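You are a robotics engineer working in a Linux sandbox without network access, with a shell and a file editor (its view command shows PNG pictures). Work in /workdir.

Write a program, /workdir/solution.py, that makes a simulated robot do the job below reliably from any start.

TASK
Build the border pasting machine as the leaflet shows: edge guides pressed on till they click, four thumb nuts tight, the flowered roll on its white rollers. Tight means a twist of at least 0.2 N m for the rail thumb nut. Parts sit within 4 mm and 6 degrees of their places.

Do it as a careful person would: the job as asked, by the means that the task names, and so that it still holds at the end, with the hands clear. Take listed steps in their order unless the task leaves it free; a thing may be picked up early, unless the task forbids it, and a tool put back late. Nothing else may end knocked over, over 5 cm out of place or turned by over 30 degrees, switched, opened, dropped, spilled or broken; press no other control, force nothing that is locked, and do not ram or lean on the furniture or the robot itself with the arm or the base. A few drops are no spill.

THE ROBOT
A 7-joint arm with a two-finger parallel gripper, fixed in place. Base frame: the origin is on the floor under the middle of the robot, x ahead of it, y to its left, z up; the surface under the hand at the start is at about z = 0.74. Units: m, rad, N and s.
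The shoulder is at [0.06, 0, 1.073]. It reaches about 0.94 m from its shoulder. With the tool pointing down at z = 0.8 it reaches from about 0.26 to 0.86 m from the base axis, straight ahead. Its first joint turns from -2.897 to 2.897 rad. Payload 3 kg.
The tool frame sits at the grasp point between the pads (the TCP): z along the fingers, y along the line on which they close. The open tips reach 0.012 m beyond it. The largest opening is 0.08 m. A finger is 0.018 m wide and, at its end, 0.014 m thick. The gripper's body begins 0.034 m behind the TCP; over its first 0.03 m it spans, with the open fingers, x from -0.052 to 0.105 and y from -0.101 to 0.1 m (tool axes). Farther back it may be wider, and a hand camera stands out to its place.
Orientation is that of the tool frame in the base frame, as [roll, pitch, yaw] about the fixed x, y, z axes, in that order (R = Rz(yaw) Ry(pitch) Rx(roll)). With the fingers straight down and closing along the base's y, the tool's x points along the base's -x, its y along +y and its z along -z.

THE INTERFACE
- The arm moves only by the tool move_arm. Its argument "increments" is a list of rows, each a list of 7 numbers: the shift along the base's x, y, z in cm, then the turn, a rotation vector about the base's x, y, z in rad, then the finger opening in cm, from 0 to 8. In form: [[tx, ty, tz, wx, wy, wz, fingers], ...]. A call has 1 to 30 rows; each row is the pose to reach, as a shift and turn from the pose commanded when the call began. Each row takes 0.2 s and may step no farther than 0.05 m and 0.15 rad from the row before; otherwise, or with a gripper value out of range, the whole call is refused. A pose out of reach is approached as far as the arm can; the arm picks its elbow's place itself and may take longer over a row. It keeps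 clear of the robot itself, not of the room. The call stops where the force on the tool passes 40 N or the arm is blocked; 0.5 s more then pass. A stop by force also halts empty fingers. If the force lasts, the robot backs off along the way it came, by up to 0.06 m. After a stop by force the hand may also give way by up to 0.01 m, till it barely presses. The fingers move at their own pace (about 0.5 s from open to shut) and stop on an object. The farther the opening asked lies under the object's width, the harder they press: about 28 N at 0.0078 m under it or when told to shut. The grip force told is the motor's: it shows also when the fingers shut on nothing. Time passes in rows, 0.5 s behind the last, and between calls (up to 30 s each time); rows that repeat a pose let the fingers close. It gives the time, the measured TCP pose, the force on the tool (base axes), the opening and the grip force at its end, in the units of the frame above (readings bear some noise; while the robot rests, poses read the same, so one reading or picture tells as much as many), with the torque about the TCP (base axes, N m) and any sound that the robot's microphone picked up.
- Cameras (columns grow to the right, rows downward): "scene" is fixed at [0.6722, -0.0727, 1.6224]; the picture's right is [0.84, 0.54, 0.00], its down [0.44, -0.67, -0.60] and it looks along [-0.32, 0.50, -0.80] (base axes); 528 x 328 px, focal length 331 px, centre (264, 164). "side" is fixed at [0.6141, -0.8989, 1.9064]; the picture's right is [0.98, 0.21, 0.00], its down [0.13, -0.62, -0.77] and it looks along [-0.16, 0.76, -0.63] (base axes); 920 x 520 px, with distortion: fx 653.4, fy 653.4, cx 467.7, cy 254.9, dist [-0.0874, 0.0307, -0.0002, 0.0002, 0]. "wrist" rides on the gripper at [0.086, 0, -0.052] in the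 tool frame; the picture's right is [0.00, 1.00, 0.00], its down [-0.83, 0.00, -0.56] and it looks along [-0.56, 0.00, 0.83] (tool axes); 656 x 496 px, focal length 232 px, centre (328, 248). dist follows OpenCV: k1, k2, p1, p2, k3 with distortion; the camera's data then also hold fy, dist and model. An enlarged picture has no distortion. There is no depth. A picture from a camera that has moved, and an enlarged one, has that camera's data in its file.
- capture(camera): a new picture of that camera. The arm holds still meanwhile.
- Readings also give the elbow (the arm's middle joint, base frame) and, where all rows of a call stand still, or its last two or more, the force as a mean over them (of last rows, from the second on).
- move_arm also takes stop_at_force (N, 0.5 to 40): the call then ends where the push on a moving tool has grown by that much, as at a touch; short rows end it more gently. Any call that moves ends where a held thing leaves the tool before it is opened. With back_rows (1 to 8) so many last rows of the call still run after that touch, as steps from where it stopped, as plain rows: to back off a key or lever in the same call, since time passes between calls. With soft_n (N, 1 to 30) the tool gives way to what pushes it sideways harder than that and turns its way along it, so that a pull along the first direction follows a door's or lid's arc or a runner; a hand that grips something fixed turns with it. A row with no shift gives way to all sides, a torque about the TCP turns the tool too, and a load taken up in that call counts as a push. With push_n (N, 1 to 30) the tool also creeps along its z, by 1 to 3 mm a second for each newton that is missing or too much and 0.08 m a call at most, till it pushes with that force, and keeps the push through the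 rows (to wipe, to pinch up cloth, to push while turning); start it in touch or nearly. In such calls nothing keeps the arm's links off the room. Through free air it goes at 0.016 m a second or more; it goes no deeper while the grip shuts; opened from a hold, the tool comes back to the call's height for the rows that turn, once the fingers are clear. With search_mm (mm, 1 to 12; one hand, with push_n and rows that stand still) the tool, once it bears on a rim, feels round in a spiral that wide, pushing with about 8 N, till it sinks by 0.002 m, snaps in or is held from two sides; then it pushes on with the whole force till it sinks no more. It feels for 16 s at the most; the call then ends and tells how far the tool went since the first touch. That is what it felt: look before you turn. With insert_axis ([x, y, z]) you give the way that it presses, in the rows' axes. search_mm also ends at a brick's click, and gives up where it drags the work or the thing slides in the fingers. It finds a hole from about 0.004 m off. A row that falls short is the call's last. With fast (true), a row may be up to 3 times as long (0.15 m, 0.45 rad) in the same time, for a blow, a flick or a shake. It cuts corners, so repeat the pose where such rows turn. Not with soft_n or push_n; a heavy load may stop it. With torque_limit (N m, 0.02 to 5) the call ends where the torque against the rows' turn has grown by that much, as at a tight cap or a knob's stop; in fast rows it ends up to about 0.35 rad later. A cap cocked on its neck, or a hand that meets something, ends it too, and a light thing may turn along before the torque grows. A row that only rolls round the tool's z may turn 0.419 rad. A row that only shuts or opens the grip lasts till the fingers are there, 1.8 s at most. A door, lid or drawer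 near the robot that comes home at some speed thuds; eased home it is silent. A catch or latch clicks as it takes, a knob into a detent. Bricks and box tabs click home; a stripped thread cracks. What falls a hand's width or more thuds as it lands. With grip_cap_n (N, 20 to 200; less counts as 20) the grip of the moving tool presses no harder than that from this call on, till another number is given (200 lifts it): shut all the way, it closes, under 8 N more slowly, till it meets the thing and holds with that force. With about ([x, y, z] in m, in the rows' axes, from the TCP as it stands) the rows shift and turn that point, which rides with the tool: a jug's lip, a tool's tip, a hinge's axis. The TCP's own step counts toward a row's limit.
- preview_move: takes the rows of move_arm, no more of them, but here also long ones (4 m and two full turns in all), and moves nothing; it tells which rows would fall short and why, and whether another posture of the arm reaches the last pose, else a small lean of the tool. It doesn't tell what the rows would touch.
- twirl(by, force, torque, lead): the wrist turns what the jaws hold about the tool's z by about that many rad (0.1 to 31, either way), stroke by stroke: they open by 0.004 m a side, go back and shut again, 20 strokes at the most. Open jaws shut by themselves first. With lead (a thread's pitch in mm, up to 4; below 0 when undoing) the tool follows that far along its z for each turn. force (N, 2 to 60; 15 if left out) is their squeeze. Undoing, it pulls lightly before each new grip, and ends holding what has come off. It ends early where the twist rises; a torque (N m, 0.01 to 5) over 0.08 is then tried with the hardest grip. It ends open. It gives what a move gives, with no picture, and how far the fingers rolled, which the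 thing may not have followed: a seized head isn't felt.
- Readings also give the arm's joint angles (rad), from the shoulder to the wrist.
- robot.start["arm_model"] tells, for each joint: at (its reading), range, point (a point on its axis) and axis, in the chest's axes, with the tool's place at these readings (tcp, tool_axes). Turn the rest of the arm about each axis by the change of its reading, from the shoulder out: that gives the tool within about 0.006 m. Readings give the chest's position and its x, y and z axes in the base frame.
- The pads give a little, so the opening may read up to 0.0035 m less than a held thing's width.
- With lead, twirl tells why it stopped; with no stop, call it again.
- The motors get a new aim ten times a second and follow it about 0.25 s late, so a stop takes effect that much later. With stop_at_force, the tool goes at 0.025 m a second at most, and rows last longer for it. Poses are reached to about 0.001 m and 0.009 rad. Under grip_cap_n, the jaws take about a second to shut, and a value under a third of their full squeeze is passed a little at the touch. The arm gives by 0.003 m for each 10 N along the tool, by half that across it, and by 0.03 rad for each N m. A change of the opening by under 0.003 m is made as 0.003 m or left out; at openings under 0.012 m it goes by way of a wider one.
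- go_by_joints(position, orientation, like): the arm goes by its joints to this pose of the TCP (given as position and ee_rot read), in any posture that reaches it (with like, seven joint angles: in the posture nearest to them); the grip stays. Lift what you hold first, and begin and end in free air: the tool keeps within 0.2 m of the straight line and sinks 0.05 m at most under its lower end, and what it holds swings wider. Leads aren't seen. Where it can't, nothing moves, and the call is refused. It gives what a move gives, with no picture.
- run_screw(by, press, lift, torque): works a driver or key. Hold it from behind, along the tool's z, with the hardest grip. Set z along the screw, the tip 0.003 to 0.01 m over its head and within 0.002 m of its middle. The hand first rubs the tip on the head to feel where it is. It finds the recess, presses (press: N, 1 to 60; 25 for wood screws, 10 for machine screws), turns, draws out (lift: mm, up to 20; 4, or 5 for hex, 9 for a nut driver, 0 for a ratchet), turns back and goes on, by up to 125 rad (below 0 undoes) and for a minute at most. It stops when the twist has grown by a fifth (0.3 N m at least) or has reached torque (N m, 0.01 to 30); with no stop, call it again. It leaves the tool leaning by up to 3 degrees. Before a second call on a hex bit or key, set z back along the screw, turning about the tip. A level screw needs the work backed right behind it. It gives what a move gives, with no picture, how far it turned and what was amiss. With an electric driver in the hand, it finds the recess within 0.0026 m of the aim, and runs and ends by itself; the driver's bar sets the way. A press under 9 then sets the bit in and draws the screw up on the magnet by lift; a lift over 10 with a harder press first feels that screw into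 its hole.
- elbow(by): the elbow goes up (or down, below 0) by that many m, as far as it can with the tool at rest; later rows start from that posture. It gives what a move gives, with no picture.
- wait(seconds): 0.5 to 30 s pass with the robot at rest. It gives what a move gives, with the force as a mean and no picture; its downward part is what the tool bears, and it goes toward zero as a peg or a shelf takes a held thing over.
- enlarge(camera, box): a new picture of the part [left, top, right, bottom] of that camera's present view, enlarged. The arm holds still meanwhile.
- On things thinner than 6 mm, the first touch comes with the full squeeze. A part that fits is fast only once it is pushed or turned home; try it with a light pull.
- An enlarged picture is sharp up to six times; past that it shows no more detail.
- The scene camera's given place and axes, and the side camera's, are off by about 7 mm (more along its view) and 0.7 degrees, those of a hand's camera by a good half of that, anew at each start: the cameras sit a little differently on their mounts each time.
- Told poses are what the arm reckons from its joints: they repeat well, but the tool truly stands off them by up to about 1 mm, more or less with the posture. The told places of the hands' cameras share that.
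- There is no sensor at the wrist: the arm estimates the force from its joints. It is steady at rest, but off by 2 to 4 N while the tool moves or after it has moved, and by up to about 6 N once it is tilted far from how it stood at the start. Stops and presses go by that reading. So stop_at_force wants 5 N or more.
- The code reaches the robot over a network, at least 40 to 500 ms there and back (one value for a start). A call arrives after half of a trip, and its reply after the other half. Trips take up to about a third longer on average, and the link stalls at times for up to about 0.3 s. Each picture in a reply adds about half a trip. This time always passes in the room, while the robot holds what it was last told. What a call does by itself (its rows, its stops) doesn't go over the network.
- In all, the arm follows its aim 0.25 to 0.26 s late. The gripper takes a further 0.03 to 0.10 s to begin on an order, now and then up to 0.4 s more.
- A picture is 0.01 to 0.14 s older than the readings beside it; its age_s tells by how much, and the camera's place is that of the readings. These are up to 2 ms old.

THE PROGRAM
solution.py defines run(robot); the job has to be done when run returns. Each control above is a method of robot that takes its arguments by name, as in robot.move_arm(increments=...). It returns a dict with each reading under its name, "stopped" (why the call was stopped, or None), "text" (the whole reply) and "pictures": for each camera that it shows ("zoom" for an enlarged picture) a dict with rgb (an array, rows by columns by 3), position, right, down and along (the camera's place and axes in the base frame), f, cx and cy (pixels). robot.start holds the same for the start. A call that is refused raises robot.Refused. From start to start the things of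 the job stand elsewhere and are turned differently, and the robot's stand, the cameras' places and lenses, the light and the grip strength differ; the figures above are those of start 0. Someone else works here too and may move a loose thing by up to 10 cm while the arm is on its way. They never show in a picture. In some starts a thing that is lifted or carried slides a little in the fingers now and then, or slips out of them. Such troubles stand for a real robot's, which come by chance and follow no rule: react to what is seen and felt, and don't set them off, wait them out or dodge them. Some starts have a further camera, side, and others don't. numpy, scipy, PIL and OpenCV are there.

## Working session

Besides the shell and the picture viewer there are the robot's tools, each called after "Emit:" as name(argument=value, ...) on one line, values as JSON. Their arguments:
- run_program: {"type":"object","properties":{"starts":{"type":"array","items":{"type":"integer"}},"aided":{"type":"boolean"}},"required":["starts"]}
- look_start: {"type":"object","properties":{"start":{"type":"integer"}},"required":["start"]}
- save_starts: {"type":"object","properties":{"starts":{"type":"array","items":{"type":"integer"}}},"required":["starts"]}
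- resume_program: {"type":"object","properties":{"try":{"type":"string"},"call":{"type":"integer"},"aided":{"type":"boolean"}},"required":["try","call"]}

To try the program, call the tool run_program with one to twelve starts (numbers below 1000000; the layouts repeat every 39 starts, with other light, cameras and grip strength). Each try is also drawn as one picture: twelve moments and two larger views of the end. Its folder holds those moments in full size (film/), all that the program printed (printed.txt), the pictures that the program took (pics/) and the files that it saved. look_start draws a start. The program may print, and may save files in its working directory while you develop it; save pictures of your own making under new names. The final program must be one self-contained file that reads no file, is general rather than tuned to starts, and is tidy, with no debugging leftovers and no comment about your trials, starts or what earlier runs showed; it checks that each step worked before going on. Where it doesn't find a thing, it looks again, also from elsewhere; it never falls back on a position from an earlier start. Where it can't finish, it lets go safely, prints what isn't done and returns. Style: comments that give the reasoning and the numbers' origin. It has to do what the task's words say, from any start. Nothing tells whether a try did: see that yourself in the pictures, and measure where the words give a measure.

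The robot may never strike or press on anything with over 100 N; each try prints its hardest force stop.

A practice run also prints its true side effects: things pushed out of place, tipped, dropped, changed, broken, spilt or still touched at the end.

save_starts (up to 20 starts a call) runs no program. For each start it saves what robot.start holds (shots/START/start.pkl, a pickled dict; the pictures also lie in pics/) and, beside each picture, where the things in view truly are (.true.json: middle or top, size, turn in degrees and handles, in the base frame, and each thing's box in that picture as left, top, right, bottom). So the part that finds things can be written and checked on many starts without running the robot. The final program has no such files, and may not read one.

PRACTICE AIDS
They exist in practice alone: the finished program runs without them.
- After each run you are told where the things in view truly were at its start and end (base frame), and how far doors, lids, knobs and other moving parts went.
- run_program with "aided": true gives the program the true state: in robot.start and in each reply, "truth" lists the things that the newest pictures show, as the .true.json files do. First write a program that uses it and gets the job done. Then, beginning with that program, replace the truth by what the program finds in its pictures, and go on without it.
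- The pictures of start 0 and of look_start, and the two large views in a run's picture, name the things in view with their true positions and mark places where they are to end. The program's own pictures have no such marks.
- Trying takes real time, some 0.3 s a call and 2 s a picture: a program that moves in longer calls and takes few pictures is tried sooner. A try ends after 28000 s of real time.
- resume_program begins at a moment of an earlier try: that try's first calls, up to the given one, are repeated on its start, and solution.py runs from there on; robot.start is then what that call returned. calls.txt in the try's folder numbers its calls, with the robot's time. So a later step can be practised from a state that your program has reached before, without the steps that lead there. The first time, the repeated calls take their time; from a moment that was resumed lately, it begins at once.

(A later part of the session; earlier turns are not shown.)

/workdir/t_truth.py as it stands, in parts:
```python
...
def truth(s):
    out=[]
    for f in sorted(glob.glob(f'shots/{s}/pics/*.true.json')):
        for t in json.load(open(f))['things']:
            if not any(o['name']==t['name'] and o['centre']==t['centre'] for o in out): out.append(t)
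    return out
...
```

```bash
cd /workdir && cat src/45_stock.py src/50_plan.py src/60_handle.py
```

```text
# ---------------------------------------------------------------- finding the parts

SEEN = 0.58  # a right fit has a quality of 0.7 and more, a wrong one 0.5 and less


def nearest(views, point, count):
    showing = [view for view in views if view.shows(point, 10)]
    return sorted(showing, key=lambda view: np.linalg.norm(view.eye - point))[:count]


def best_fit(shape, colour, guesses, views, reach, **options):
    return max((fit(shape, colour, guess, views, reach, **options) for guess in guesses),
               key=lambda found: found[1], default=(None, 0.0))


def centred(views, colour, point, radius):
    """The point at which the rays to the middle of the colour round a point meet."""
    for _ in range(5):
        normal, push = 0.02 * np.eye(3), 0.02 * point
        for view in views:
            disc = view.project(point) + rings(np.linspace(0.2, 1, 6), 0)[:, :2] * radius * view.f / view.depth(point)
            weights = view.sample(view.likeness(colour), disc[None])[0] * np.linalg.norm(disc - disc.mean(0), axis=1)
            ray = view.ray(np.average(disc, axis=0, weights=weights + 1e-3))
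            across = np.eye(3) - np.outer(ray, ray)
            normal, push = normal + across, push + across @ view.eye
        point = np.linalg.solve(normal, push)
    return point


def recognise(kind, where, views, others):
    """The pose of a part that lies about there, from close views, and the fit's quality."""
    guesses = [where @ turn for turn in kind.guesses]
    if kind.half.max() < 20:
        middle = centred(views, kind.colour, where[:3, 3], 1.3 * kind.half.max())
        guesses += [pose(guess[:3, :3], middle) for guess in guesses]
    where, _ = best_fit(kind.shape, kind.colour, guesses, views, 6, shift=8, turn=0.5, others=others)
    return fit(kind.shape, kind.colour, where, views, 2, others=others)


def blobs(mask, least):
    """The connected areas of a mask that have at least so many cells."""
    labels, count = ndimage.label(mask)
    return [labels == k for k in range(1, count + 1) if (labels == k).sum() >= least]


def bench_top(views, middle):
    """The rectangle that holds all of the bench's paint: its pose and half sides."""
    grid = level_grid(middle, (900, 900), 5)
    paint = ndimage.binary_opening(mosaic(views, 'bench', grid, BENCH) > 0.5, iterations=2)
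    centre, sides, degrees = cv2.minAreaRect(np.float32(grid[np.any(blobs(paint, 300), axis=0)]))
    return flat(*centre, BENCH, degrees * DEG), np.array(sides) / 2


def heaps(views, area, half):
    """Mounds over pale areas that are larger than any part. The heap of cloth is 115 high, and its
    sides rise by 1.5 in 1."""
    grid = level_grid(area, half, 4)
    pale = ndimage.binary_closing(mosaic(views, 'cloth', grid, BENCH + 10) > 0.4, iterations=2)
    for blob in blobs(ndimage.binary_opening(pale, np.ones((7, 7))), 1500):
        height = np.minimum(1.5 * 4 * ndimage.distance_transform_edt(np.pad(blob, 1))[1:-1, 1:-1], 115)
        rims = [(cv2.approxPolyDP(cv2.convexHull(np.float32(grid[blob & (height >= z)])), 4, True), z)
                for z in (0, 0.9 * height.max())]
        yield Shape().solid([(x, y, BENCH + z) for rim, z in rims for x, y in rim[:, 0]])


def sightings(kind, views, area, half, known, others):
    """Parts of a kind that the views show where no known part lies, the likeliest first."""
    places = [(score, place, rests) for pattern, rests in kind.sights
              for score, place in pattern.search(views, area, half, 0.3)]
    found = []
    for score, place, rests in sorted(places, key=lambda sighting: -sighting[0]):
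        guesses = [place @ rest for rest in rests]
        middle = guesses[0][:3, 3]
        if len(found) < kind.count + 3 and not any(part.covers(middle) for part in known + found):
            where, quality = best_fit(kind.shape, kind.colour, guesses, nearest(views, middle, 4), 7,
                                      shift=5, turn=0.1, others=others)
            found.append(Part(kind, where, score + quality))
    return sorted(found, key=lambda part: -part.score)


def board_pose(board, homes, parts, views, others):
    guesses = [flat(*part.pose[:2, 3], BENCH, heading(part.pose[:3, 0])) @ turn @ inv(flat(x, y, 0, yaw))
               for kind, x, y, yaw in homes for part in parts if part.kind is kind for turn in END_FOR_END]
    return best_fit(board, 'tan', guesses, views, 8, others=others, **UPRIGHT)


class Survey(Bench):
    """Finds the frame, the parts and what else stands on the bench."""

    def find_frame(self):
        """Its place to a centimetre or two. The scene camera tells where to look first."""
        shoulder, ahead = self.arm.points[0], self.arm.azimuth(self.arm.tool[:3, 3])
        scene = View(self.arm.robot.start['pictures']['scene'])
        places = [where[:3, 3] for _, where in FRAME_PATTERN.search([scene], pose(None, shoulder), (850, 850), 0.4)]
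        for place in places[:2] + [shoulder + 550 * toward(ahead + turn * DEG) for turn in (0, 40, -40, 80, -80)]:
            view = self.overview(*place[:2])
            for _, where in FRAME_PATTERN.search([view], pose(None, place), (250, 250), 0.5) if view else ():
                return where, view
        raise Trouble('the frame was not found')

    def overviews(self, middle, aside=0.0):
        """Overlapping pictures of the bench to both sides of a point."""
        places = [(-110, y, 0) for y in (130, 380)] + [(130, y, 0) for y in (380, 130, -130, -380)]
        places += [(-110, y, 0) for y in (-380, -130)]
        places = apply(flat(*middle, self.arm.azimuth(middle)), np.array(places) + aside)
        return [view for view in (self.overview(x, y) for x, y, _ in places) if view]

    def stand_frame(self, guess, views):
        """The frame looks much the same from both ends; its slots tell which is which."""
        where = FRAME_PATTERN.search(views, guess, (60, 60), -1)[0][1]
        views = nearest(views, where[:3, 3], 3)
        ends = [fit(FRAME, 'green', where @ turn, views, 14, **UPRIGHT)[0] for turn in END_FOR_END]
        self.frame, _ = best_fit(FRAME, 'green', ends, views, 6, **UPRIGHT)

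    def calibrate(self, views):
        """Learn the camera's mount from the frame, seen from four sides, and from the pads."""
        middle = apply(self.frame, (0, 0, 45))
        close = [self.view(middle, [250], (150, 150, 40), [turn], (slant, 30, 45))
                 for turn, slant in [(-90, 42), (0, 5), (90, 42), (180, 15)]]
        close = [view for view in close if view]
        self.overview(*(middle - 200 * toward(self.arm.azimuth(middle)))[:2])  # the bench behind the pads
        pads = self.camera.picture(apply(self.arm.tool, corners_round(np.zeros(3), (12, 58, 14))))
        self.frame = self.camera.learn_mount(close + views[:1], self.frame, pads, self.arm.tool)
        for view in views + close:
            view.camera = view.told @ self.camera.mount
        return close

    def take_stock(self):
        guess, view = self.find_frame()
        views = [view, *self.overviews(guess[:3, 3])]
        self.camera.learn_tint(views, apply(guess, np.vstack([border(150, 105, 0), border(180, 135, 0)])))
        self.stand_frame(guess, views)
        self.fixtures = [(BENCH_SLAB, np.eye(4))]
        for _, where in LEAFLET_PATTERN.search(views, self.frame, (600, 600), 0.35)[:1]:
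            self.fixtures.append((LEAFLET, fit(LEAFLET, 'white', where, views, 20, **UPRIGHT)[0]))
        views += self.calibrate(views)
        screens = self.things()[1:]
        for view in views:
            view.uncovered(screens)
        self.top = bench_top(views, self.frame)
        self.fixtures += [(heap, np.eye(4)) for heap in heaps(views, *self.top)]
        spares = []
        for kind in KINDS:
            found = sightings(kind, views, self.top[0], self.top[1] + 10, self.parts, screens)
            self.parts += found[:kind.count]
            spares += found[kind.count:]
        for board, homes in HOMES:
            where, quality = board_pose(board, homes, self.parts, views, self.things()[1:])
            if quality > 0.4:
                self.fixtures.append((board, where))
        for part in sorted(self.parts, key=lambda part: self.arm.azimuth(part.pose[:3, 3])):
            if not self.measure(part):
                self.parts.remove(part)
        self.admit(spares)

    def admit(self, sighted):
        """Take in those of the sighted parts that are still missing and stand a close look."""
        for part in sighted:
            if (sum(known.kind is part.kind for known in self.parts) < part.kind.count
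                    and not any(known.kind is part.kind and known.covers(part.pose[:3, 3]) for known in self.parts)):
                self.parts.append(part)
                if not self.measure(part):
                    self.parts.remove(part)

    def measure(self, part):
        """Look at a loose part closely. Tells whether it is there."""
        views = self.close_views(part)
        others = around(part.pose[:3, 3], 200, self.things(part)[1:])
        where, quality = recognise(part.kind, part.pose, views, others) if views else (None, 0)
        if quality > SEEN:
            part.pose = part.kind.squared(where)
        return quality > SEEN


# ---------------------------------------------------------------- choosing grips

HOVER = 28.0  # the fingers come and go along their length, from this far
HAND_CORNERS = np.vstack([corners for shape in (PALM, FITTINGS) for corners, _ in shape.solids])


def slant_costs(tools):
    """A cost for the lean of each of these tool poses: infinite where the hand's body would be
    in the bench or the fingers lie flatter than 18 degrees."""
    lean = np.arccos(np.clip(-tools[..., 2, 2], -1, 1))
    lowest = (tools[..., 2, :3] @ HAND_CORNERS.T).min(-1) + tools[..., 2, 3]
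    return np.where((lean < 72 * DEG) & (lowest > BENCH + 4), lean / (10 * DEG), np.inf)


def comings(part, grip):
    return (part.pose @ part.kind.twins[:, None] @ grip.comings).reshape(-1, 4, 4)


class Hold:
    """A pose of the hand at a part, with the opening at which the fingers come or go."""

    def __init__(self, cost, tool, opening):
        self.cost, self.tool, self.opening = cost, tool, opening


class Move:
    """A part is taken in a grip and set down in a stance over a place."""

    def __init__(self, cost, grip, pick, put, place, stance):
        self.cost, self.grip, self.pick, self.put, self.place, self.stance = cost, grip, pick, put, place, stance
        self.halt = None  # stays None where the place is the part's seat


class Planner(Survey):
    """Chooses grips that are free and in reach where a part lies and where it is to go."""

    def wrist_cost(self, tool):
        """How far the last joint is from the middle of its range, as a share of a half turn."""
        turn = self.arm.azimuth(tool[:3, 3]) - tilt_and_yaw(tool)[1] + np.pi
        return abs(wrap(turn - self.arm.limits[:, 6].mean())) / np.pi

    def hold(self, kind, where, tool, width, plays, things):
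        """The hand on a part at `where`, with the best of these plays beside each finger. Its cost
        tells how cramped it is there. None where it can't be."""
        both = [*things, (kind.shape, where)]
        openings = np.clip(width + 2 * np.array(plays), 13, 80)  # under 12 the fingers first open wider
        if room(tool, openings[-1], things, 0, every=9) < 0 or not self.reachable(tool):  # the quick tests
            return None
        free, opening = max((room(tool, opening, both, 3), opening) for opening in openings)
        for back in (0.3, 0.6, 1.0):
            if free > 0:
                free = min(free, room(tool @ pose(None, -back * HOVER * Z), opening, both, 3))
        above = tool @ pose(None, -HOVER * Z)
        if free <= 0 or not self.reachable(above) or not self.reachable(shifted(above, 40 * Z)):
            return None
        hidden = not self.in_sight(above, tool[:3, 3], things)
        return Hold(0.7 * max(0, 3 - free) + 1.5 * hidden + self.wrist_cost(tool) ** 2, tool, opening)

    def best_pick(self, part, grip, things):
        tools = comings(part, grip)
        costs, best = slant_costs(tools), None
        bounds = costs + [self.wrist_cost(tool) ** 2 if cost < np.inf else 0 for tool, cost in zip(tools, costs)]
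        for i in np.argsort(bounds):
            if bounds[i] >= (best.cost - 0.1 if best else np.inf):
                break
            pick = self.hold(part.kind, part.pose, tools[i], grip.width, (6, 4, 2.5), things)
            if pick and (best is None or costs[i] + pick.cost < best.cost):
                best = Hold(costs[i] + pick.cost, pick.tool, pick.opening)
        return best

    def moves(self, part, grips, stances, places):
        """Moves that set a part down at one of the (cost, pose) places, in one of the (cost, pose)
        stances over it; the better ones first."""
        kind, things = part.kind, self.things(part)
        near = around(part.pose[:3, 3], 300, things)
        highest = max((place for _, place in places), key=lambda place: place[2, 3])
        options, picks, found = [], {}, []
        for grip in grips:
            least = grip.cost + slant_costs(comings(part, grip)).min()
            for cost, stance in stances:
                costs = cost + slant_costs(highest @ stance @ kind.twins @ grip.tool)
                options += [(least + more, more, grip, stance @ twin)
                            for more, twin in zip(costs, kind.twins) if least + more < np.inf]
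        options.sort(key=lambda option: option[0])
        tried = 0
        for bound, more, grip, stance in options:
            found.sort(key=lambda move: move.cost)
            while found and (found[0].cost <= bound + 0.1 or len(found) > 40):
                yield found.pop(0)
            if grip not in picks:
                picks[grip] = self.best_pick(part, grip, near)
            if picks[grip] is None or tried > 4000:  # that many take half a minute
                continue
            for cost, place in sorted(places, key=lambda p: p[0] + self.wrist_cost(p[1] @ stance @ grip.tool)):
                tried += 1
                put = self.hold(kind, place @ stance, place @ stance @ grip.tool, grip.width, (4, 2.5), things)
                if put:
                    cost += grip.cost + picks[grip].cost + more + put.cost
                    found.append(Move(cost, grip, picks[grip], put, place, stance))
                    break
        yield from sorted(found, key=lambda move: move.cost)

    def open_spots(self, part):
        """(cost, pose) on the bench and the boards where there is most room to set a part down."""
        things, (area, half) = self.things(part), self.top
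        boards = [thing for thing in things if thing[0] in (ROLLER_BOARD, RAIL_BOARD)]
        footing = rings((0, 0.6 * part.kind.half.max(), part.kind.half.max() + 12), 0)
        spots = []
        for x, y in level_grid(area, half - 70, 25).reshape(-1, 2):
            raised = gaps(footing + (x, y, BENCH + BOARD_TOP / 2), boards, 1) < 0
            spot = np.array([x, y, BENCH + BOARD_TOP * raised[0]])
            reach = np.linalg.norm((spot - self.arm.points[0])[:2])
            if 380 < reach < 720 and raised.all() == raised.any() and gaps(spot + footing + 6 * Z, things).min() > 5:
                crowded = (gaps(spot + rings((30, 50, 75, 100), 15), things) < 6).mean()
                spots.append((6 * crowded + abs(reach - 570) / 100 + np.linalg.norm(spot - part.pose[:3, 3]) / 600, spot))
        chosen = []
        for cost, spot in sorted(spots, key=lambda s: s[0]):
            if len(chosen) < 6 and all(np.linalg.norm(spot - other) > 60 for _, other in chosen):
                chosen.append((cost, spot))
        return [(cost, flat(*spot, yaw * DEG)) for cost, spot in chosen for yaw in range(0, 360, 45)]

    def plan(self, part, seat, depth=None):
        """The next move toward a seat in the frame. A part that can't go there in one grip is
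        first set down in the nearest of its halfway stances that it can be brought to."""
        kind = part.kind
        for move in self.moves(part, kind.grips, kind.seatings, [(0, self.frame @ seat)]):
            return move
        for level, halt in enumerate(kind.halts[:depth]):
            places = [(0, self.frame @ place) for place in halt.places] or self.open_spots(part)
            moves = self.moves(part, kind.grips + kind.turning_grips, halt.stances, places) if places else ()
            for move in itertools.islice(moves, 6):
                was, part.pose = part.pose, kind.squared(move.place @ halt.rest)
                onward = self.plan(part, seat, level)
                part.pose = was
                if onward:
                    move.halt = halt
                    return move
        return None


# ---------------------------------------------------------------- taking and setting down

TOUCH = 7.0  # N; the force reading itself wanders by up to 4 N while the arm moves


class Hands(Planner):
    """Carries out moves. What it is about to touch, it first measures with the hand turned as it
    will be at the touch: the arm's own errors are then the same in both, and cancel."""

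    def picture_of(self, shape, where, margin):
        corners = np.vstack([corners for corners, _ in shape.solids])
        return self.camera.picture(apply(where, corners_round((corners.min(0) + corners.max(0)) / 2,
                                                              np.ptp(corners, axis=0) / 2 + margin)))

    def come_over(self, above, take_picture):
        """Go to a pose by way of one that has the camera over the fingers' aim; gives a picture
        from each. Their rays meet at about 35 degrees, which tells the depth."""
        views = []
        for aside, back in [(65, 35), (65, 70), (60, 110), (30, 60)]:
            over = above @ pose(None, (-aside, 0, -back))
            if self.clear(over, self.things(), 13) and self.reachable(over):
                self.travel(over)
                views.append(take_picture())
                break
        self.travel(above)
        self.arm.settle(above)
        return [*views, take_picture()]

    def feel_to(self, tool, gently, touch=TOUCH):
        """Go straight to a pose, the last `gently` mm in rows of a millimetre so that a touch stops
        the arm softly. Gives how far it stopped short."""
        arm = self.arm
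        way = tool[:3, 3] - arm.tool[:3, 3]
        rest = min(gently, np.linalg.norm(way))
        arm.follow([shifted(tool, -unit(way) * k) for k in np.linspace(rest, 0, int(rest) + 2)] + [tool],
                   stride=4.5, stop_at_force=touch)
        return (tool[:3, 3] - arm.tool[:3, 3]) @ unit(way)

    def fetch(self, part, move):
        arm, kind = self.arm, part.kind
        on_part = inv(part.pose) @ move.pick.tool
        arm.opening = move.pick.opening
        views = self.come_over(move.pick.tool @ pose(None, -HOVER * Z), lambda: self.picture_of(kind.shape, part.pose, 9))
        others = around(part.pose[:3, 3], 200, self.things(part)[1:])
        where, quality = fit(kind.shape, kind.colour, part.pose, views, 5, shift=3, turn=0.03, others=others, slack=0.15)
        if quality < SEEN or np.linalg.norm(where[:3, 3] - part.pose[:3, 3]) > 5:
            raise Mislaid(part, 'is not where it was')
        part.pose, tool = where, where @ on_part
        arm.follow([tool @ pose(None, (2 - HOVER) * Z)] * 2)
        short = self.feel_to(tool, 4)
        if arm.stopped:
            if short > 2.5:
                raise Mislaid(part, 'could not be reached by the fingers')
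            arm.follow([shifted(arm.tool, 0.6 * Z)] * 2)  # so that the tips don't drag as they close
        part.grip = inv(arm.tool) @ tool @ inv(move.grip.tool)
        arm.set_opening(move.grip.width - 9)  # the full squeeze comes at 7.8 under the width
        self.load = part
        if not -4.5 < arm.width - move.grip.width < 1.5:  # the pads give by up to 3.5
            raise Mislaid(part, 'did not come between the fingers')
        self.lift()
        self.check_grip()

    def lift(self):
        """Raise the load straight up till it is clear of everything."""
        things = self.things()
        rises = (shifted(self.arm.tool, rise * Z) for rise in range(15, 120, 5))
        above = next((tool for tool in rises if self.clear(tool, things, 6)), None)
        if above is None or not self.arm.follow([above, above], stride=8):
            raise Mislaid(self.load, 'could not be lifted')

    def check_grip(self):
        """Measure how the load sits in the hand."""
        part, tool = self.load, self.arm.tool
        kind = part.kind
        view = self.picture_of(kind.shape, tool @ part.grip, 7)
        where, quality = fit(kind.shape, kind.colour, tool @ part.grip, [view], 4, shift=(1, 0.5, 1),
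                             turn=(0.02, 0.04, 0.02), axes=tool[:3, :3], slack=0.01)
        if quality < SEEN:
            raise Mislaid(part, 'has slipped')
        part.grip = inv(tool) @ where

    def frame_picture(self, points):
        view = self.camera.picture(points)
        if self.load:
            view.screens.append((self.load.kind.shape, self.place_of(self.load)))
        return view

    def check_frame(self, views):
        others = [(part.kind.shape, self.place_of(part)) for part in self.parts if part.seat is not None]
        where, quality = fit(FRAME, 'green', self.frame, views, 6, shift=3, turn=(0.002, 0.002, 0.02),
                             others=others, slack=0.15)
        if quality < 0.45:
            raise Trouble('the frame is not where it was')
        self.frame = where

    def put(self, part, move):
        """Bring the load down to its place; the fingers stay shut."""
        arm, kind = self.arm, part.kind
        things, frame = self.things(), self.frame
        in_frame = move.halt is None or len(move.halt.places) > 0
        goal = move.place @ move.stance
        rise = next(rise for rise in range(8, 120, 2) if gaps(apply(goal, kind.skin) + rise * Z, things, 6).min() >= 6)
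        above = shifted(goal @ inv(part.grip), rise * Z)
        if in_frame:
            box = apply(frame, corners_round((0, 0, 55), (135, 85, 45)))
            self.check_frame(self.come_over(above, lambda: self.frame_picture(box)))
            goal = self.frame @ inv(frame) @ goal
        else:
            self.travel(above)
        self.check_grip()
        tool = goal @ inv(part.grip)
        arm.settle(shifted(tool, rise * Z))
        self.feel_to(shifted(tool, max(0, rise - 12) * Z), 7)  # through the mouth of its place
        if not arm.stopped and rise > 12:
            self.feel_to(tool, 3)
        return arm.tool[2, 3] - tool[2, 3]

    def let_go(self, opening):
        part = self.load
        part.pose, self.load = self.place_of(part), None
        self.arm.set_opening(opening)

    def back_off(self):
        self.arm.follow([self.arm.tool @ pose(None, -HOVER * Z)] * 2, stride=8)
```

```bash
cd /workdir && cat x_log.py x_try.py build.py devplan.py devrun.py dbg.py t_plan.py tools_montage.py t_truth.py; ls runs
```

```text
# ---- development only
import pickle, time, sys
LOG = {'n': 0, 'truth': {}, 'quiet': False}
def r1(v, n=1): return np.round(np.asarray(v, float), n).tolist()
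class Spy:
    def __init__(self, robot): self.robot, self.start = robot, robot.start
    def __getattr__(self, name):
        def call(**k):
            r = getattr(self.robot, name)(**k); LOG['n'] += 1
            for t in r.get('truth', ()): LOG['truth'][(t['name'], tuple(np.round(t['centre'], 2)))] = t
            if name == 'enlarge':
                LOG['pic'] = LOG['n']
            elif 'position' in r:
                opts = {a: b for a, b in k.items() if a != 'increments'}
                if opts or r['stopped'] or 'sound' in r['text'].lower():
                    print(f"   #{LOG['n']} {name} rows={len(k.get('increments', ()))} {opts} t={r['time']:.0f} z={r['position'][2]*1000:.1f} F={r1(r['contact_force'])} w={r['gripper_width']*1000:.1f} q3={r['joint angles'][2]:.2f} stopped={r['stopped']}", [l for l in r['text'].split('\n') if 'sound' in l.lower()] or '')
            return r
        return call
_fit = fit
def fit(shape, colour, where, views, *a, **k):
    w, q = _fit(shape, colour, where, views, *a, **k)
    caller = sys._getframe(1).f_code.co_name
    if caller not in ('<genexpr>', '<listcomp>', 'samples', 'take_stock', 'stand_frame'):
        ax = k.get('axes', np.eye(3)); d = difference(w, where)
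        print(f"   fit {caller} {colour} pic{LOG.get('pic')} n={len(views)} q={q:.2f} d={r1(d[:3] @ ax)} r={r1(d[3:] @ ax / DEG)}")
        if LOG.get('draw') and caller != 'recognise':
            for i, v in enumerate(views):
                im = np.clip(v.rgb, 0, 255).astype(np.uint8).copy(); e = Edges(v, shape, colour, w, 1.0, k.get('others', ()))
                for p in (e.pixels if e.count else ()): cv2.circle(im, (int((p[0]-.5)*16), int((p[1]-.5)*16)), 14, (255, 0, 255), -1, cv2.LINE_AA, 4)
                cv2.imwrite(f"fit_{LOG.get('pic'):04d}_{i}_{caller}.jpg", im[..., ::-1])
    return w, q
def desc(h):
    t, y = tilt_and_yaw(h.tool); l = h.tool[:3, :3].T @ t
    return '[%.1f x%d y%d o%d]' % (h.cost, round(l[0] / DEG), round(l[1] / DEG), h.opening)
def dump(b, name):
    shapes = {id(s): n for n, s in dict(BENCH_SLAB=BENCH_SLAB, LEAFLET=LEAFLET, ROLLER_BOARD=ROLLER_BOARD, RAIL_BOARD=RAIL_BOARD).items()}
    pickle.dump(dict(n=LOG['n'], frame=b.frame, top=b.top, mount=b.camera.mount, seat=b.camera.seat, balance=b.camera.balance, opening=b.arm.opening,
                     fixtures=[(shapes.get(id(s)) or s.solids[0][0], w) for s, w in b.fixtures],
                     parts=[(KINDS.index(p.kind), p.pose, p.seat) for p in b.parts]), open(name, 'wb'))
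def restore(b, st):
    b.frame, b.top = st['frame'], st['top']; b.camera.mount, b.camera.seat, b.camera.balance = st['mount'], st['seat'], st['balance']
    b.fixtures = [(globals()[s] if isinstance(s, str) else Shape().solid(s), w) for s, w in st['fixtures']]; b.parts = []; b.arm.opening = st['opening']
    for k, w, seat in st['parts']:
        b.parts.append(Part(KINDS[k], w)); b.parts[-1].seat = seat
def run(robot):
    arm = Arm(robot); cmd = [arm.tool.copy()]
    def go(steps, tag, **o):
        r = arm.send([np.array(s, float) for s in steps], **o)
        cmd[0] = nudged(cmd[0], np.array(steps[-1], float)); e = difference(arm.tool, cmd[0])
        print(tag, 'err', r1(e[:3], 2), r1(e[3:] * 1000), 'F', r1(arm.force), 't%.1f' % r['time'])
        return r
    def wait(s):
        r = arm.note(robot.wait(seconds=s)); e = difference(arm.tool, cmd[0]); print('  wait', r1(e[:3], 2), r1(e[3:] * 1000), 'F', r1(arm.force))
    r = go([[k * 5, k * 6, -k * 8, 0, 0, -k * .05] for k in range(1, 16)], 'far'); print(r['text']); wait(.5); wait(2)
    for d in ([2, 0, 0], [0.5, 0, 0], [-0.5, 0, 0], [-2, 0, 0], [0, 1, 0], [0, -1, 0], [0, 0, -1], [0, 0, 1]):
        go([d + [0, 0, 0]] * 2, str(d)); wait(1)
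    for d in ([0, 0, .004], [0, 0, -.004], [.004, 0, 0], [-.004, 0, 0], [0, .01, 0]):
        go([[0, 0, 0] + d] * 2, str(d)); wait(1)
    go([[0, 0, -k * 3, 0, 0, 0] for k in range(1, 11)], 'down', stop_at_force=7); wait(1)
    go([[0, 0, k * 3, 0, 0, 0] for k in range(1, 11)], 'up'); wait(1)
    go([[-k * 20, 0, 0, 0, 0, k * .1] for k in range(1, 11)], 'side'); wait(.5); wait(1)
    go([[0] * 6] * 3, 'still'); go([[0] * 6] * 3, 'still')
import glob,sys
src=''.join(open(f).read() for f in sorted(glob.glob('/workdir/src/*.py')))
open('/workdir/core.py','w').write(src)
extra=''.join('\n\n'+open(f).read() for f in sys.argv[1:])
open('/workdir/solution.py','w').write(src+extra)
from devrun import *
class Fake:
    def __init__(s,start): s.start=start
def world(s,cls=None):
    d=f'runs/009_start{s}'; st=pickle.load(open(d+'/state.pkl','rb')); sk=pickle.load(open(d+'/stock.pkl','rb'))
    b=(cls or Planner)(Fake(pickle.load(open(f'shots/{s}/start.pkl','rb'))))
    b.frame=st['frame']; b.top=(sk['area'],sk['half'])
    b.fixtures=[(BENCH_SLAB,np.eye(4)),(LEAFLET,st['fixtures'][1])]+[(Shape().solid(h),np.eye(4)) for h in sk['heaps']]+[(h[0],w) for h,w in zip(HOMES,sk['boards'])]
    for k in KINDS:
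        for t in true_of(d,k):
            c=np.array(t['centre'])*1000; cand=[p for j,p in sk['parts'] if KINDS[j] is k]
            b.parts.append(Part(k,min(cand,key=lambda p:np.linalg.norm(p[:3,3]-c))))
    return b
from core import *
import core,dev,time,glob,pickle
from PIL import Image
from tools_montage import montage
exec(open('dbg.py').read())
def load_run(d):
    st=pickle.load(open(d+'/state.pkl','rb')); vs=[]
    for f in sorted(glob.glob(d+'/pics/*_zoom.png')):
        v=View(dev.load(f),st['mount'],st['balance']); v.tool=v.told@inv(st['seat']); v.name=f
        v.screens=[(fingers_shape(80),v.tool),(PALM,v.tool)]; vs.append(v)
    return st,vs
from t_truth import truth
NAMES={'paste roller':'ribbed paste roller','press roller':'press roller','white roller':'idler roller','flowered roll':'flowered border roll','wiper':'wiper bar','rail':'keeper rail','trough':'paste trough','edge guide':'edge guide','thumb nut':'rail thumb nut'}
def true_of(d,kind): return [t for t in truth(int(d.split('start')[1].split('_')[0].strip('/'))%39) if t['name']==NAMES[kind.name]]
def overlay(view, items, crop=False):
    im=np.clip(view.rgb,0,255).astype(np.uint8).copy(); pts=[]
    for shape,where,*rest in items:
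        e=Edges(view,shape,'white',where,1.0,rest[0] if rest else ())
        if not e.count: continue
        pts.append(e.pixels)
        for p,r in zip(e.pixels,e.rim):
            cv2.circle(im,(int((p[0]-.5)*16),int((p[1]-.5)*16)),14,(255,0,255) if r else (0,255,255),-1,cv2.LINE_AA,4)
    if crop and pts:
        pts=np.vstack(pts); a=np.maximum(pts.min(0)-30,0).astype(int); b=(pts.max(0)+30).astype(int); im=im[a[1]:b[1],a[0]:b[0]]
    return im
from devplan import *
import sys
def desc(h):
    t,y=tilt_and_yaw(h.tool); l=h.tool[:3,:3].T@t
    return '[%.1f x%d y%d o%d]'%(h.cost,round(l[0]/DEG),round(l[1]/DEG),h.opening)
for s in sys.argv[1:]:
    b=world(s); print('start',s)
    for kind,seat in STEPS:
        part=[p for p in b.parts if p.kind is kind and p.seat is None][0]; line=''
        for _ in range(4):
            t=time.time(); m=b.plan(part,seat)
            if m is None: line+=' NONE %.0fs'%(time.time()-t); break
            line+=' | g%.1f %s>%s %.0fs'%(m.grip.cost,desc(m.pick),desc(m.put),time.time()-t)
            if m.halt is None: break
            part.pose=kind.squared(m.place@m.halt.rest)
        part.seat=seat; print('  ',kind.name[:6],line,flush=True)
import sys
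from PIL import Image, ImageDraw
def montage(files, out, cols=3, size=None, labels=None):
    ims=[Image.open(f).convert('RGB') if isinstance(f,str) else f for f in files]
    if size is None: size=ims[0].size
    rows=(len(ims)+cols-1)//cols
    M=Image.new('RGB',(size[0]*cols,size[1]*rows))
    for i,im in enumerate(ims):
        im=im.copy(); s=min(size[0]/im.size[0],size[1]/im.size[1]); im=im.resize((int(im.size[0]*s),int(im.size[1]*s)),Image.LANCZOS)
        d=ImageDraw.Draw(im); t=str(labels[i]) if labels else (files[i][-30:] if isinstance(files[i],str) else str(i))
        d.rectangle([0,0,6*len(t)+4,12],fill=(0,0,0)); d.text((2,0),t,fill=(255,255,0))
        M.paste(im,((i%cols)*size[0],(i//cols)*size[1]))
    M.save(out)
if __name__=='__main__':
    montage(sys.argv[3:],sys.argv[1],int(sys.argv[2]))
import json,glob,pickle,numpy as np
def truth(s):
    out=[]
    for f in sorted(glob.glob(f'shots/{s}/pics/*.true.json')):
        for t in json.load(open(f))['things']:
            if not any(o['name']==t['name'] and o['centre']==t['centre'] for o in out): out.append(t)
    return out
if __name__=='__main__':
  for s in range(39):
    T=truth(s); d=pickle.load(open(f'shots/{s}/start.pkl','rb'))
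    g=lambda n:[t for t in T if t['name']==n]
    f=lambda t:"(%.3f %.3f %.3f y%d t%d)"%(*t['centre'],t['yaw'],t['tilt'])
    print(s,len(T),'side' in d['pictures'],'F',f(g('pasting machine frame')[0]),'R',f(g('ribbed paste roller')[0]),'T',f(g('paste trough')[0]),'G',*[f(t) for t in g('edge guide')], 'N',[ (t['tilt'],t['centre'][2]) for t in g('rail thumb nut')])
003_start0
004_start0
005_start0
006_start0
007_start0
008_start0
008_start14
008_start36
009_start1
009_start13
009_start19
009_start24
009_start25
009_start27
009_start3
009_start34
009_start38
009_start8
010_start0
011_start0
```

View /workdir/start0/pics/000_side.png

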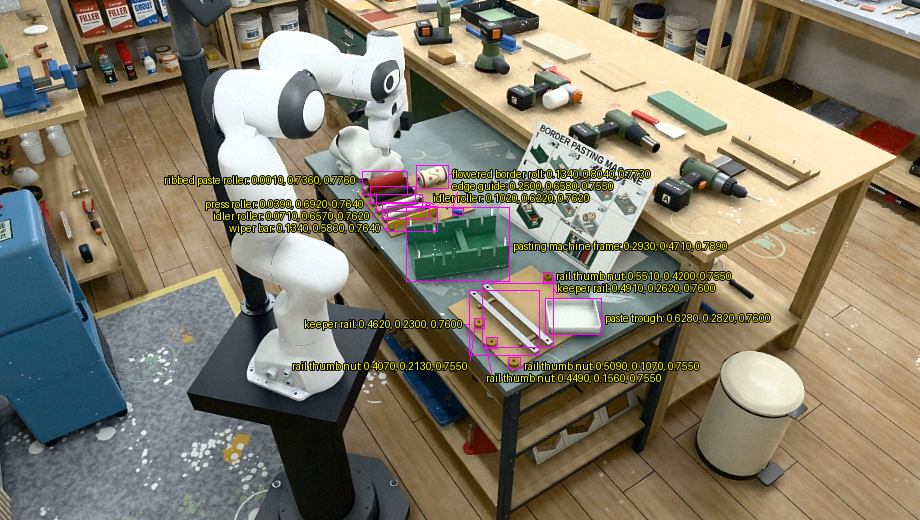

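```bash
cd /workdir && ls runs/010_start0 | head -80; cat runs/010_start0/printed.txt | cut -c1-220 | tail -90
```

```text
calls.txt
film
film.png
fit_0106_0_fetch.jpg
fit_0106_1_fetch.jpg
fit_0111_0_check_grip.jpg
fit_0118_0_check_frame.jpg
fit_0118_1_check_frame.jpg
fit_0119_0_check_grip.jpg
fit_0127_0_run.jpg
fit_0134_0_fetch.jpg
fit_0134_1_fetch.jpg
fit_0139_0_check_grip.jpg
fit_0146_0_check_frame.jpg
fit_0146_1_check_frame.jpg
fit_0147_0_check_grip.jpg
fit_0155_0_run.jpg
fit_0162_0_fetch.jpg
fit_0162_1_fetch.jpg
fit_0167_0_check_grip.jpg
fit_0174_0_check_frame.jpg
fit_0174_1_check_frame.jpg
fit_0175_0_check_grip.jpg
fit_0183_0_run.jpg
fit_0190_0_fetch.jpg
fit_0190_1_fetch.jpg
pics
printed.txt
solution.py
w_0.pkl
w_1.pkl
w_2.pkl
w_stock.pkl
   fit recognise brass pic34 n=2 q=0.76 d=[-0.2, 0.0, 0.4] r=[0.4, 0.1, 35.0]
   fit recognise brass pic38 n=2 q=0.79 d=[-0.1, -0.0, 0.1] r=[0.3, 0.5, 34.5]
   fit recognise white pic42 n=2 q=0.78 d=[0.0, 0.0, -0.0] r=[-0.0, 0.0, 0.0]
   fit recognise white pic46 n=2 q=0.81 d=[-1.3, -1.5, 1.2] r=[-11.6, 11.2, 0.2]
   fit recognise brass pic50 n=2 q=0.78 d=[-0.0, 0.1, -0.1] r=[0.4, 0.3, 24.5]
   fit recognise brass pic54 n=2 q=0.79 d=[0.0, 0.1, -0.1] r=[0.4, 0.3, 30.7]
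   fit recognise white pic58 n=2 q=0.70 d=[-0.0, -0.3, 0.6] r=[0.8, 0.3, 0.4]
   fit recognise blue pic62 n=2 q=0.94 d=[-0.0, -0.0, 0.0] r=[-21.2, 2.0, -0.4]
   fit recognise blue pic66 n=2 q=0.93 d=[0.0, -0.0, 0.0] r=[0.0, -0.0, 0.0]
   fit recognise yellow pic70 n=2 q=0.93 d=[-0.0, -0.0, -0.0] r=[-0.0, -0.0, -0.0]
   fit recognise white pic74 n=2 q=0.47 d=[0.0, 0.0, -0.1] r=[-9.2, -8.1, 0.8]
   fit recognise white pic78 n=2 q=0.91 d=[-0.0, 0.0, -0.1] r=[-3.0, -2.6, -0.0]
   fit recognise white pic82 n=2 q=0.93 d=[-0.0, 0.0, -0.0] r=[-6.6, -5.7, -0.0]
   fit recognise black pic86 n=2 q=0.90 d=[-0.0, 0.0, -0.1] r=[-1.4, -1.2, -0.0]
   fit recognise red pic90 n=2 q=0.89 d=[-0.0, -0.0, -0.0] r=[0.4, 0.4, 0.0]
   fit recognise white pic95 n=2 q=0.28 d=[-1.5, -0.9, 2.7] r=[0.4, -0.1, -0.0]
   fit recognise white pic99 n=2 q=0.15 d=[-1.0, -0.3, 1.0] r=[-0.3, 7.6, 0.9]
stock 99 ['troug', 'rail', 'rail', 'white', 'white', 'paste', 'press', 'wiper', 'edge ', 'edge ', 'thumb', 'thumb', 'thumb', 'thumb'] 5
trough g0.7 [0.2 x0 y0 o15] [0.0 x0 y0 o13] lift 0.0 call 99
   fit fetch white pic106 n=2 q=0.59 d=[-1.2, 3.7, -0.0] r=[-2.0, 0.7, -0.4]
   #108 move_arm rows=11 {'stop_at_force': 7.0} t=269 z=775.1 F=[1.5, -3.4, 2.5] w=15.4 q3=-0.50 stopped=None 
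   fit check_grip white pic111 n=1 q=0.72 d=[0.2, 1.2, 1.3] r=[0.1, -0.4, 0.9]
   width 2.4
   fit check_frame green pic118 n=2 q=0.79 d=[-0.6, -2.3, 0.9] r=[0.4, -0.2, 0.1]
   fit check_grip white pic119 n=1 q=0.75 d=[2.3, 0.5, 1.0] r=[1.7, 0.4, 0.9]
   #123 move_arm rows=11 {'stop_at_force': 7.0} t=290 z=837.0 F=[1.6, -0.4, 2.3] w=2.4 q3=-0.27 stopped=None 
   #124 move_arm rows=18 {'stop_at_force': 7.0} t=294 z=778.6 F=[-0.5, -2.7, 4.9] w=2.9 q3=-0.16 stopped=None 
   short 1.388965271955385
   fit run white pic127 n=1 q=0.55 d=[1.4, -2.3, -1.7] r=[-1.6, -1.3, 1.0]
paste roller g0.0 [0.3 x0 y0 o55] [0.0 x0 y0 o51] lift 0.0 call 127
   fit fetch red pic134 n=2 q=0.93 d=[2.8, -0.0, -0.1] r=[-0.3, 0.3, 0.1]
   #136 move_arm rows=11 {'stop_at_force': 7.0} t=313 z=776.3 F=[-1.9, 0.5, 1.8] w=55.9 q3=0.13 stopped=None 
   fit check_grip red pic139 n=1 q=0.82 d=[0.2, 2.7, 0.4] r=[-0.0, -0.2, -0.1]
   width 43.0
   fit check_frame green pic146 n=2 q=0.82 d=[-0.4, 0.6, -0.3] r=[0.1, 0.0, 0.0]
   fit check_grip red pic147 n=1 q=0.84 d=[-0.9, -2.6, 0.0] r=[0.0, -0.1, -0.0]
   #151 move_arm rows=11 {'stop_at_force': 7.0} t=333 z=815.8 F=[-0.4, -1.7, 1.0] w=43.0 q3=-0.24 stopped=None 
   #152 move_arm rows=12 {'stop_at_force': 7.0} t=336 z=787.2 F=[0.0, -0.3, 2.0] w=43.0 q3=-0.22 stopped=stopped in row 10: the force on the tool changed by as much as was asked; the commanded pose now lies on the row's 
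   short 3.87785142989037
   fit run red pic155 n=1 q=0.88 d=[-0.1, -0.4, 3.4] r=[0.1, -0.0, -0.0]
wiper g1.0 [1.2 x9 y0 o15] [0.0 x0 y0 o13] lift 6.0 call 155
   fit fetch yellow pic162 n=2 q=0.94 d=[0.6, -0.4, -0.8] r=[-0.5, -0.9, 0.3]
   #164 move_arm rows=11 {'stop_at_force': 7.0} t=354 z=779.9 F=[0.9, -0.1, 5.1] w=16.1 q3=-0.45 stopped=None 
   fit check_grip yellow pic167 n=1 q=0.84 d=[0.3, 0.8, -0.4] r=[-0.5, 0.2, 0.5]
   width 3.1
   fit check_frame green pic174 n=2 q=0.84 d=[0.1, -0.1, 0.0] r=[-0.0, 0.0, -0.0]
   fit check_grip yellow pic175 n=1 q=0.77 d=[2.1, -0.2, -1.7] r=[0.1, 0.1, 0.0]
   #179 move_arm rows=11 {'stop_at_force': 7.0} t=373 z=838.9 F=[-0.4, -0.2, 2.6] w=3.1 q3=-0.37 stopped=None 
   #180 move_arm rows=9 {'stop_at_force': 7.0} t=376 z=818.1 F=[1.2, -1.3, 2.5] w=3.1 q3=-0.34 stopped=None 
   short -0.24622067275970494
   fit run yellow pic183 n=1 q=0.91 d=[-0.5, 1.7, -0.6] r=[0.1, -0.1, -0.0]
press roller g0.0 [0.2 x0 y0 o32] [0.2 x-20 y0 o28] lift 6.0 call 183
   fit fetch black pic190 n=2 q=0.93 d=[4.9, -1.3, 0.1] r=[-0.8, 1.0, 0.3]
Traceback (most recent call last):
  File "solution.py", line 1696, in run
    b.fetch(part, m); print('   width', b.arm.width)
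    ~~~~~~~^^^^^^^^^
  File "solution.py", line 1562, in fetch
    raise Mislaid(part, 'is not where it was')
<run_path>.Mislaid: the press roller is not where it was
```

```bash
cd /workdir && cat runs/011_start0/printed.txt | cut -c1-400; python -c "
from t_truth import truth
for t in truth(0): print(t)
" | cut -c1-330
```

```text
far err [0.3, -0.4, 0.7] [0.6, 3.6, -2.2] F [-0.3, -0.7, 2.3] t3.6
time: 3.6
position: [0.1976, 0.576, 0.9549]
ee_rot: [-3.14, -0.003, 2.391]
contact_force: [-0.3, -0.7, 2.3]
moment: [-0.06, 0.07, 0.01]
gripper_width: 0.0799
finger_force: 0.1
joint angles: [1.403, 0.267, -0.07, 2.033, 0.031, 0.841, 2.065]
elbow: [0.0929, 0.1599, 1.356]
joints allow a turn about the tool's z of: [0.0, -6.283]
chest position: [0.0001, 0.0001, 1.0731]
chest axes: [[1.0, 0.0, 0.0], [0.0, 1.0, 0.0], [0.0, 0.0, 1.0]]
  wait [0.1, -0.6, 0.7] [2.9, 2.8, -0.2] F [-0.4, -0.9, 2.7]
  wait [0.1, -0.5, 0.6] [2.9, 2.8, -0.2] F [-0.4, -0.9, 2.7]
[2, 0, 0] err [0.4, -0.2, 0.6] [2.9, 2.8, -0.2] F [-1.1, -0.2, 2.3] t8.2
  wait [0.4, -0.2, 0.6] [2.9, 2.8, -0.2] F [-1.1, -0.3, 2.3]
[0.5, 0, 0] err [-0.1, -0.2, 0.7] [2.9, 2.8, -0.2] F [-1.0, -0.3, 2.2] t10.8
  wait [-0.1, -0.2, 0.7] [2.9, 2.8, -0.2] F [-1.1, -0.3, 2.4]
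[-0.5, 0, 0] err [0.4, -0.2, 0.7] [2.9, 2.8, -0.2] F [-1.1, -0.3, 2.3] t13.4
  wait [0.4, -0.2, 0.6] [2.9, 2.8, -0.2] F [-1.0, -0.2, 2.3]
[-2, 0, 0] err [0.1, -0.4, 0.8] [2.9, 2.8, -0.2] F [-0.2, -0.2, 3.0] t15.9
  wait [0.2, -0.4, 0.8] [2.9, 2.8, -0.2] F [-0.2, -0.3, 3.0]
[0, 1, 0] err [-0.4, -0.5, 0.5] [2.9, 2.8, -0.2] F [0.6, -0.8, 2.7] t18.5
  wait [-0.4, -0.5, 0.5] [2.9, 2.8, -0.2] F [0.7, -0.9, 2.8]
[0, -1, 0] err [0.3, -0.4, 0.6] [2.9, 2.8, -0.2] F [0.5, -1.0, 3.4] t21.1
  wait [0.3, -0.4, 0.6] [2.9, 2.8, -0.2] F [0.5, -1.1, 3.4]
[0, 0, -1] err [0.1, -0.4, 0.5] [2.9, 2.8, -0.2] F [0.5, -2.0, 3.8] t23.7
  wait [0.1, -0.4, 0.6] [2.9, 2.8, -0.2] F [0.5, -2.1, 3.8]
[0, 0, 1] err [0.3, -0.3, 0.6] [2.9, 2.8, -0.2] F [1.2, -1.6, 3.3] t26.5
  wait [0.3, -0.4, 0.5] [2.9, 2.8, -0.2] F [1.3, -1.6, 3.4]
[0, 0, 0.004] err [0.3, -0.4, 0.5] [2.9, 2.8, -4.2] F [1.2, -1.6, 3.3] t29.1
  wait [0.3, -0.4, 0.5] [2.9, 2.8, -4.2] F [1.3, -1.6, 3.4]
[0, 0, -0.004] err [0.3, -0.4, 0.5] [2.9, 2.8, -0.2] F [1.2, -1.6, 3.4] t31.6
  wait [0.3, -0.4, 0.5] [2.9, 2.8, -0.2] F [1.3, -1.6, 3.3]
[0.004, 0, 0] err [0.3, -0.4, 0.5] [-1.1, 2.8, -0.2] F [1.3, -1.7, 3.3] t34.2
  wait [0.3, -0.4, 0.5] [-1.1, 2.8, -0.2] F [1.3, -1.7, 3.3]
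[-0.004, 0, 0] err [0.3, -0.4, 0.5] [2.9, 2.8, -0.2] F [1.3, -1.6, 3.3] t36.8
  wait [0.3, -0.4, 0.5] [2.9, 2.8, -0.2] F [1.2, -1.7, 3.3]
[0, 0.01, 0] err [0.3, -0.3, 0.4] [-3.2, -0.2, -0.1] F [0.2, -1.8, 3.1] t39.4
  wait [0.3, -0.3, 0.5] [-3.2, -0.2, -0.1] F [0.1, -1.9, 3.1]
down err [0.3, 0.2, -0.1] [-1.8, 1.3, -2.1] F [0.1, -0.3, 5.0] t43.5
  wait [0.2, 0.2, 0.0] [-3.2, -0.2, -1.1] F [0.1, -0.1, 5.0]
up err [-0.3, 0.1, 0.1] [-3.2, -0.2, -1.1] F [1.5, 0.1, 2.3] t47.8
  wait [-0.3, 0.1, -0.2] [-3.2, -0.2, -1.1] F [1.5, 0.1, 2.3]
side err [0.2, 0.1, 0.3] [-3.5, -3.3, 1.1] F [1.8, 0.3, 2.3] t52.0
  wait [0.1, 0.1, 0.2] [-3.7, -2.3, -1.9] F [1.7, 0.1, 2.3]
  wait [0.1, 0.1, 0.2] [-3.7, -2.3, -1.9] F [1.7, 0.2, 2.3]
still err [0.1, 0.1, 0.3] [-3.7, -2.3, -1.9] F [1.8, 0.1, 2.3] t55.9
still err [0.1, 0.1, 0.3] [-3.7, -2.3, -1.9] F [1.8, 0.1, 2.1] t57.1
{'name': 'pasting machine frame', 'centre': [0.293, 0.471, 0.789], 'size': [0.256, 0.16, 0.099], 'yaw': -155.0, 'tilt': 0, 'foot_top_z': [0.74, 0.839], 'box': [212, 118, 299, 181]}
{'name': 'ribbed paste roller', 'centre': [0.001, 0.736, 0.776], 'size': [0.043, 0.043, 0.152], 'yaw': -48.0, 'tilt': 90, 'foot_top_z': [0.754, 0.797], 'box': [213, 69, 252, 83]}
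{'name': 'press roller', 'centre': [0.039, 0.692, 0.764], 'size': [0.02, 0.02, 0.152], 'yaw': -48.0, 'tilt': 90, 'foot_top_z': [0.754, 0.774], 'box': [215, 84, 254, 92]}
{'name': 'idler roller', 'centre': [0.071, 0.657, 0.762], 'size': [0.016, 0.016, 0.152], 'yaw': -48.0, 'tilt': 90, 'foot_top_z': [0.754, 0.77], 'box': [216, 93, 256, 100]}
{'name': 'idler roller', 'centre': [0.102, 0.622, 0.762], 'size': [0.016, 0.016, 0.152], 'yaw': -48.0, 'tilt': 90, 'foot_top_z': [0.754, 0.77], 'box': [216, 101, 257, 109]}
{'name': 'wiper bar', 'centre': [0.134, 0.586, 0.764], 'size': [0.01, 0.159, 0.026], 'yaw': -48.0, 'tilt': 0, 'foot_top_z': [0.751, 0.777], 'box': [216, 108, 260, 119]}
{'name': 'flowered border roll', 'centre': [0.134, 0.804, 0.773], 'size': [0.05, 0.05, 0.09], 'yaw': -48.0, 'tilt': 90, 'foot_top_z': [0.748, 0.798], 'box': [258, 71, 283, 86]}
{'name': 'paste trough', 'centre': [0.628, 0.282, 0.76], 'size': [0.102, 0.126, 0.025], 'yaw': 103.0, 'tilt': 0, 'foot_top_z': [0.748, 0.773], 'box': [294, 229, 349, 280]}
{'name': 'keeper rail', 'centre': [0.462, 0.23, 0.76], 'size': [0.256, 0.016, 0.008], 'yaw': -42.0, 'tilt': 0, 'foot_top_z': [0.756, 0.764], 'box': [246, 198, 276, 284]}
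{'name': 'keeper rail', 'centre': [0.491, 0.262, 0.76], 'size': [0.256, 0.016, 0.008], 'yaw': -42.0, 'tilt': 0, 'foot_top_z': [0.756, 0.764], 'box': [260, 195, 291, 279]}
{'name': 'edge guide', 'centre': [0.25, 0.658, 0.755], 'size': [0.015, 0.015, 0.028], 'yaw': 175.0, 'tilt': 91, 'foot_top_z': [0.748, 0.763], 'box': [272, 113, 280, 119]}
{'name': 'edge guide', 'centre': [0.143, 0.546, 0.751], 'size': [0.015, 0.015, 0.028], 'yaw': 0.0, 'tilt': 109, 'foot_top_z': [0.739, 0.763]}
{'name': 'rail thumb nut', 'centre': [0.551, 0.42, 0.755], 'size': [0.026, 0.026, 0.014], 'yaw': 40.0, 'tilt': 0, 'foot_top_z': [0.748, 0.762], 'box': [315, 199, 324, 208]}
{'name': 'rail thumb nut', 'centre': [0.407, 0.213, 0.755], 'size': [0.026, 0.026, 0.014], 'yaw': -42.0, 'tilt': 0, 'foot_top_z': [0.748, 0.762], 'box': [235, 228, 244, 238]}
{'name': 'rail thumb nut', 'centre': [0.449, 0.156, 0.755], 'size': [0.026, 0.026, 0.014], 'yaw': 101.0, 'tilt': 0, 'foot_top_z': [0.748, 0.762], 'box': [235, 252, 245, 262]}
{'name': 'rail thumb nut', 'centre': [0.509, 0.107, 0.755], 'size': [0.026, 0.026, 0.014], 'yaw': 117.0, 'tilt': 0, 'foot_top_z': [0.748, 0.762], 'box': [243, 280, 254, 291]}
```

```bash
cd /workdir && python tools_montage.py v/m.png 3 runs/010_start0/fit_0106_0_fetch.jpg runs/010_start0/fit_0106_1_fetch.jpg runs/010_start0/fit_0111_0_check_grip.jpg runs/010_start0/fit_0127_0_run.jpg runs/010_start0/fit_0139_0_check_grip.jpg runs/010_start0/fit_0147_0_check_grip.jpg; ls runs/010_start0/pics | head -30; cat dev.py
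```

```text
000_scene.json
000_scene.png
000_side.json
000_side.png
000_wrist.json
000_wrist.png
003_zoom.json
003_zoom.png
005_zoom.json
005_zoom.png
008_zoom.json
008_zoom.png
010_zoom.json
010_zoom.png
013_zoom.json
013_zoom.png
015_zoom.json
015_zoom.png
018_zoom.json
018_zoom.png
020_zoom.json
020_zoom.png
023_zoom.json
023_zoom.png
026_zoom.json
026_zoom.png
029_zoom.json
029_zoom.png
032_zoom.json
032_zoom.png
import json, numpy as np, cv2
from PIL import Image
def load(p):
    p=p.replace('.png','')
    c=json.load(open(p+'.json'))
    for k in ('position','right','down','along'): c[k]=np.array(c[k],float)
    c['rgb']=np.array(Image.open(p+'.png').convert('RGB'))
    return c
def ray(c,u,v):
    d=c['along']+c['right']*(u-c['cx'])/c['f']+c['down']*(v-c['cy'])/c.get('fy',c['f'])
    return d/np.linalg.norm(d)
def onz(c,u,v,z):
    d=ray(c,u,v); return c['position']+d*(z-c['position'][2])/d[2]
def tri(obs):
    A=np.zeros((3,3)); b=np.zeros(3)
    for c,u,v in obs:
        d=ray(c,u,v); M=np.eye(3)-np.outer(d,d); A+=M; b+=M@c['position']
    return np.linalg.solve(A,b)
from scipy.spatial.transform import Rotation as Rot
def fix(c,x):
    c=dict(c); R=np.column_stack([c['right'],c['down'],c['along']])
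    c['position']=c['position']+R@x[:3]; R=R@Rot.from_rotvec(x[3:6]).as_matrix()
    c['right'],c['down'],c['along']=R.T; return c
def proj(c,P):
    d=np.asarray(P)-c['position']; z=d@c['along']
    return np.stack([c['cx']+c['f']*(d@c['right'])/z,c['cy']+c['f']*(d@c['down'])/z],-1)
def rect(c,O,ex,ey,xr,yr,res,grid=.01):
    xs=np.arange(xr[0],xr[1],res); ys=np.arange(yr[1],yr[0],-res)
    X,Y=np.meshgrid(xs,ys); P=np.array(O)+X[...,None]*ex+Y[...,None]*ey
    uv=(proj(c,P)-.5).astype(np.float32)
    im=cv2.remap(c['rgb'],uv[...,0],uv[...,1],cv2.INTER_CUBIC)
    im=(255*(im/255.)**.7).astype(np.uint8)
    if grid:
        o=im.copy()
        for x in np.arange(np.ceil(xr[0]/grid)*grid,xr[1],grid):
            u=int(round((x-xr[0])/res)); cv2.line(o,(u,0),(u,im.shape[0]),(255,255,0),1)
        for y in np.arange(np.ceil(yr[0]/grid)*grid,yr[1],grid):
            v=int(round((yr[1]-y)/res)); cv2.line(o,(0,v),(im.shape[1],v),(255,255,0),1)
        im=cv2.addWeighted(im,.75,o,.25,0)
        for x in np.arange(np.ceil(xr[0]/grid)*grid,xr[1],grid):
            u=int(round((x-xr[0])/res)); cv2.putText(im,'%d'%round(x*1000),(u-10,10),0,.35,(255,0,0))
        for y in np.arange(np.ceil(yr[0]/grid)*grid,yr[1],grid):
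            v=int(round((yr[1]-y)/res)); cv2.putText(im,'%d'%round(y*1000),(0,v+3),0,.35,(255,0,0))
    return Image.fromarray(im)
```

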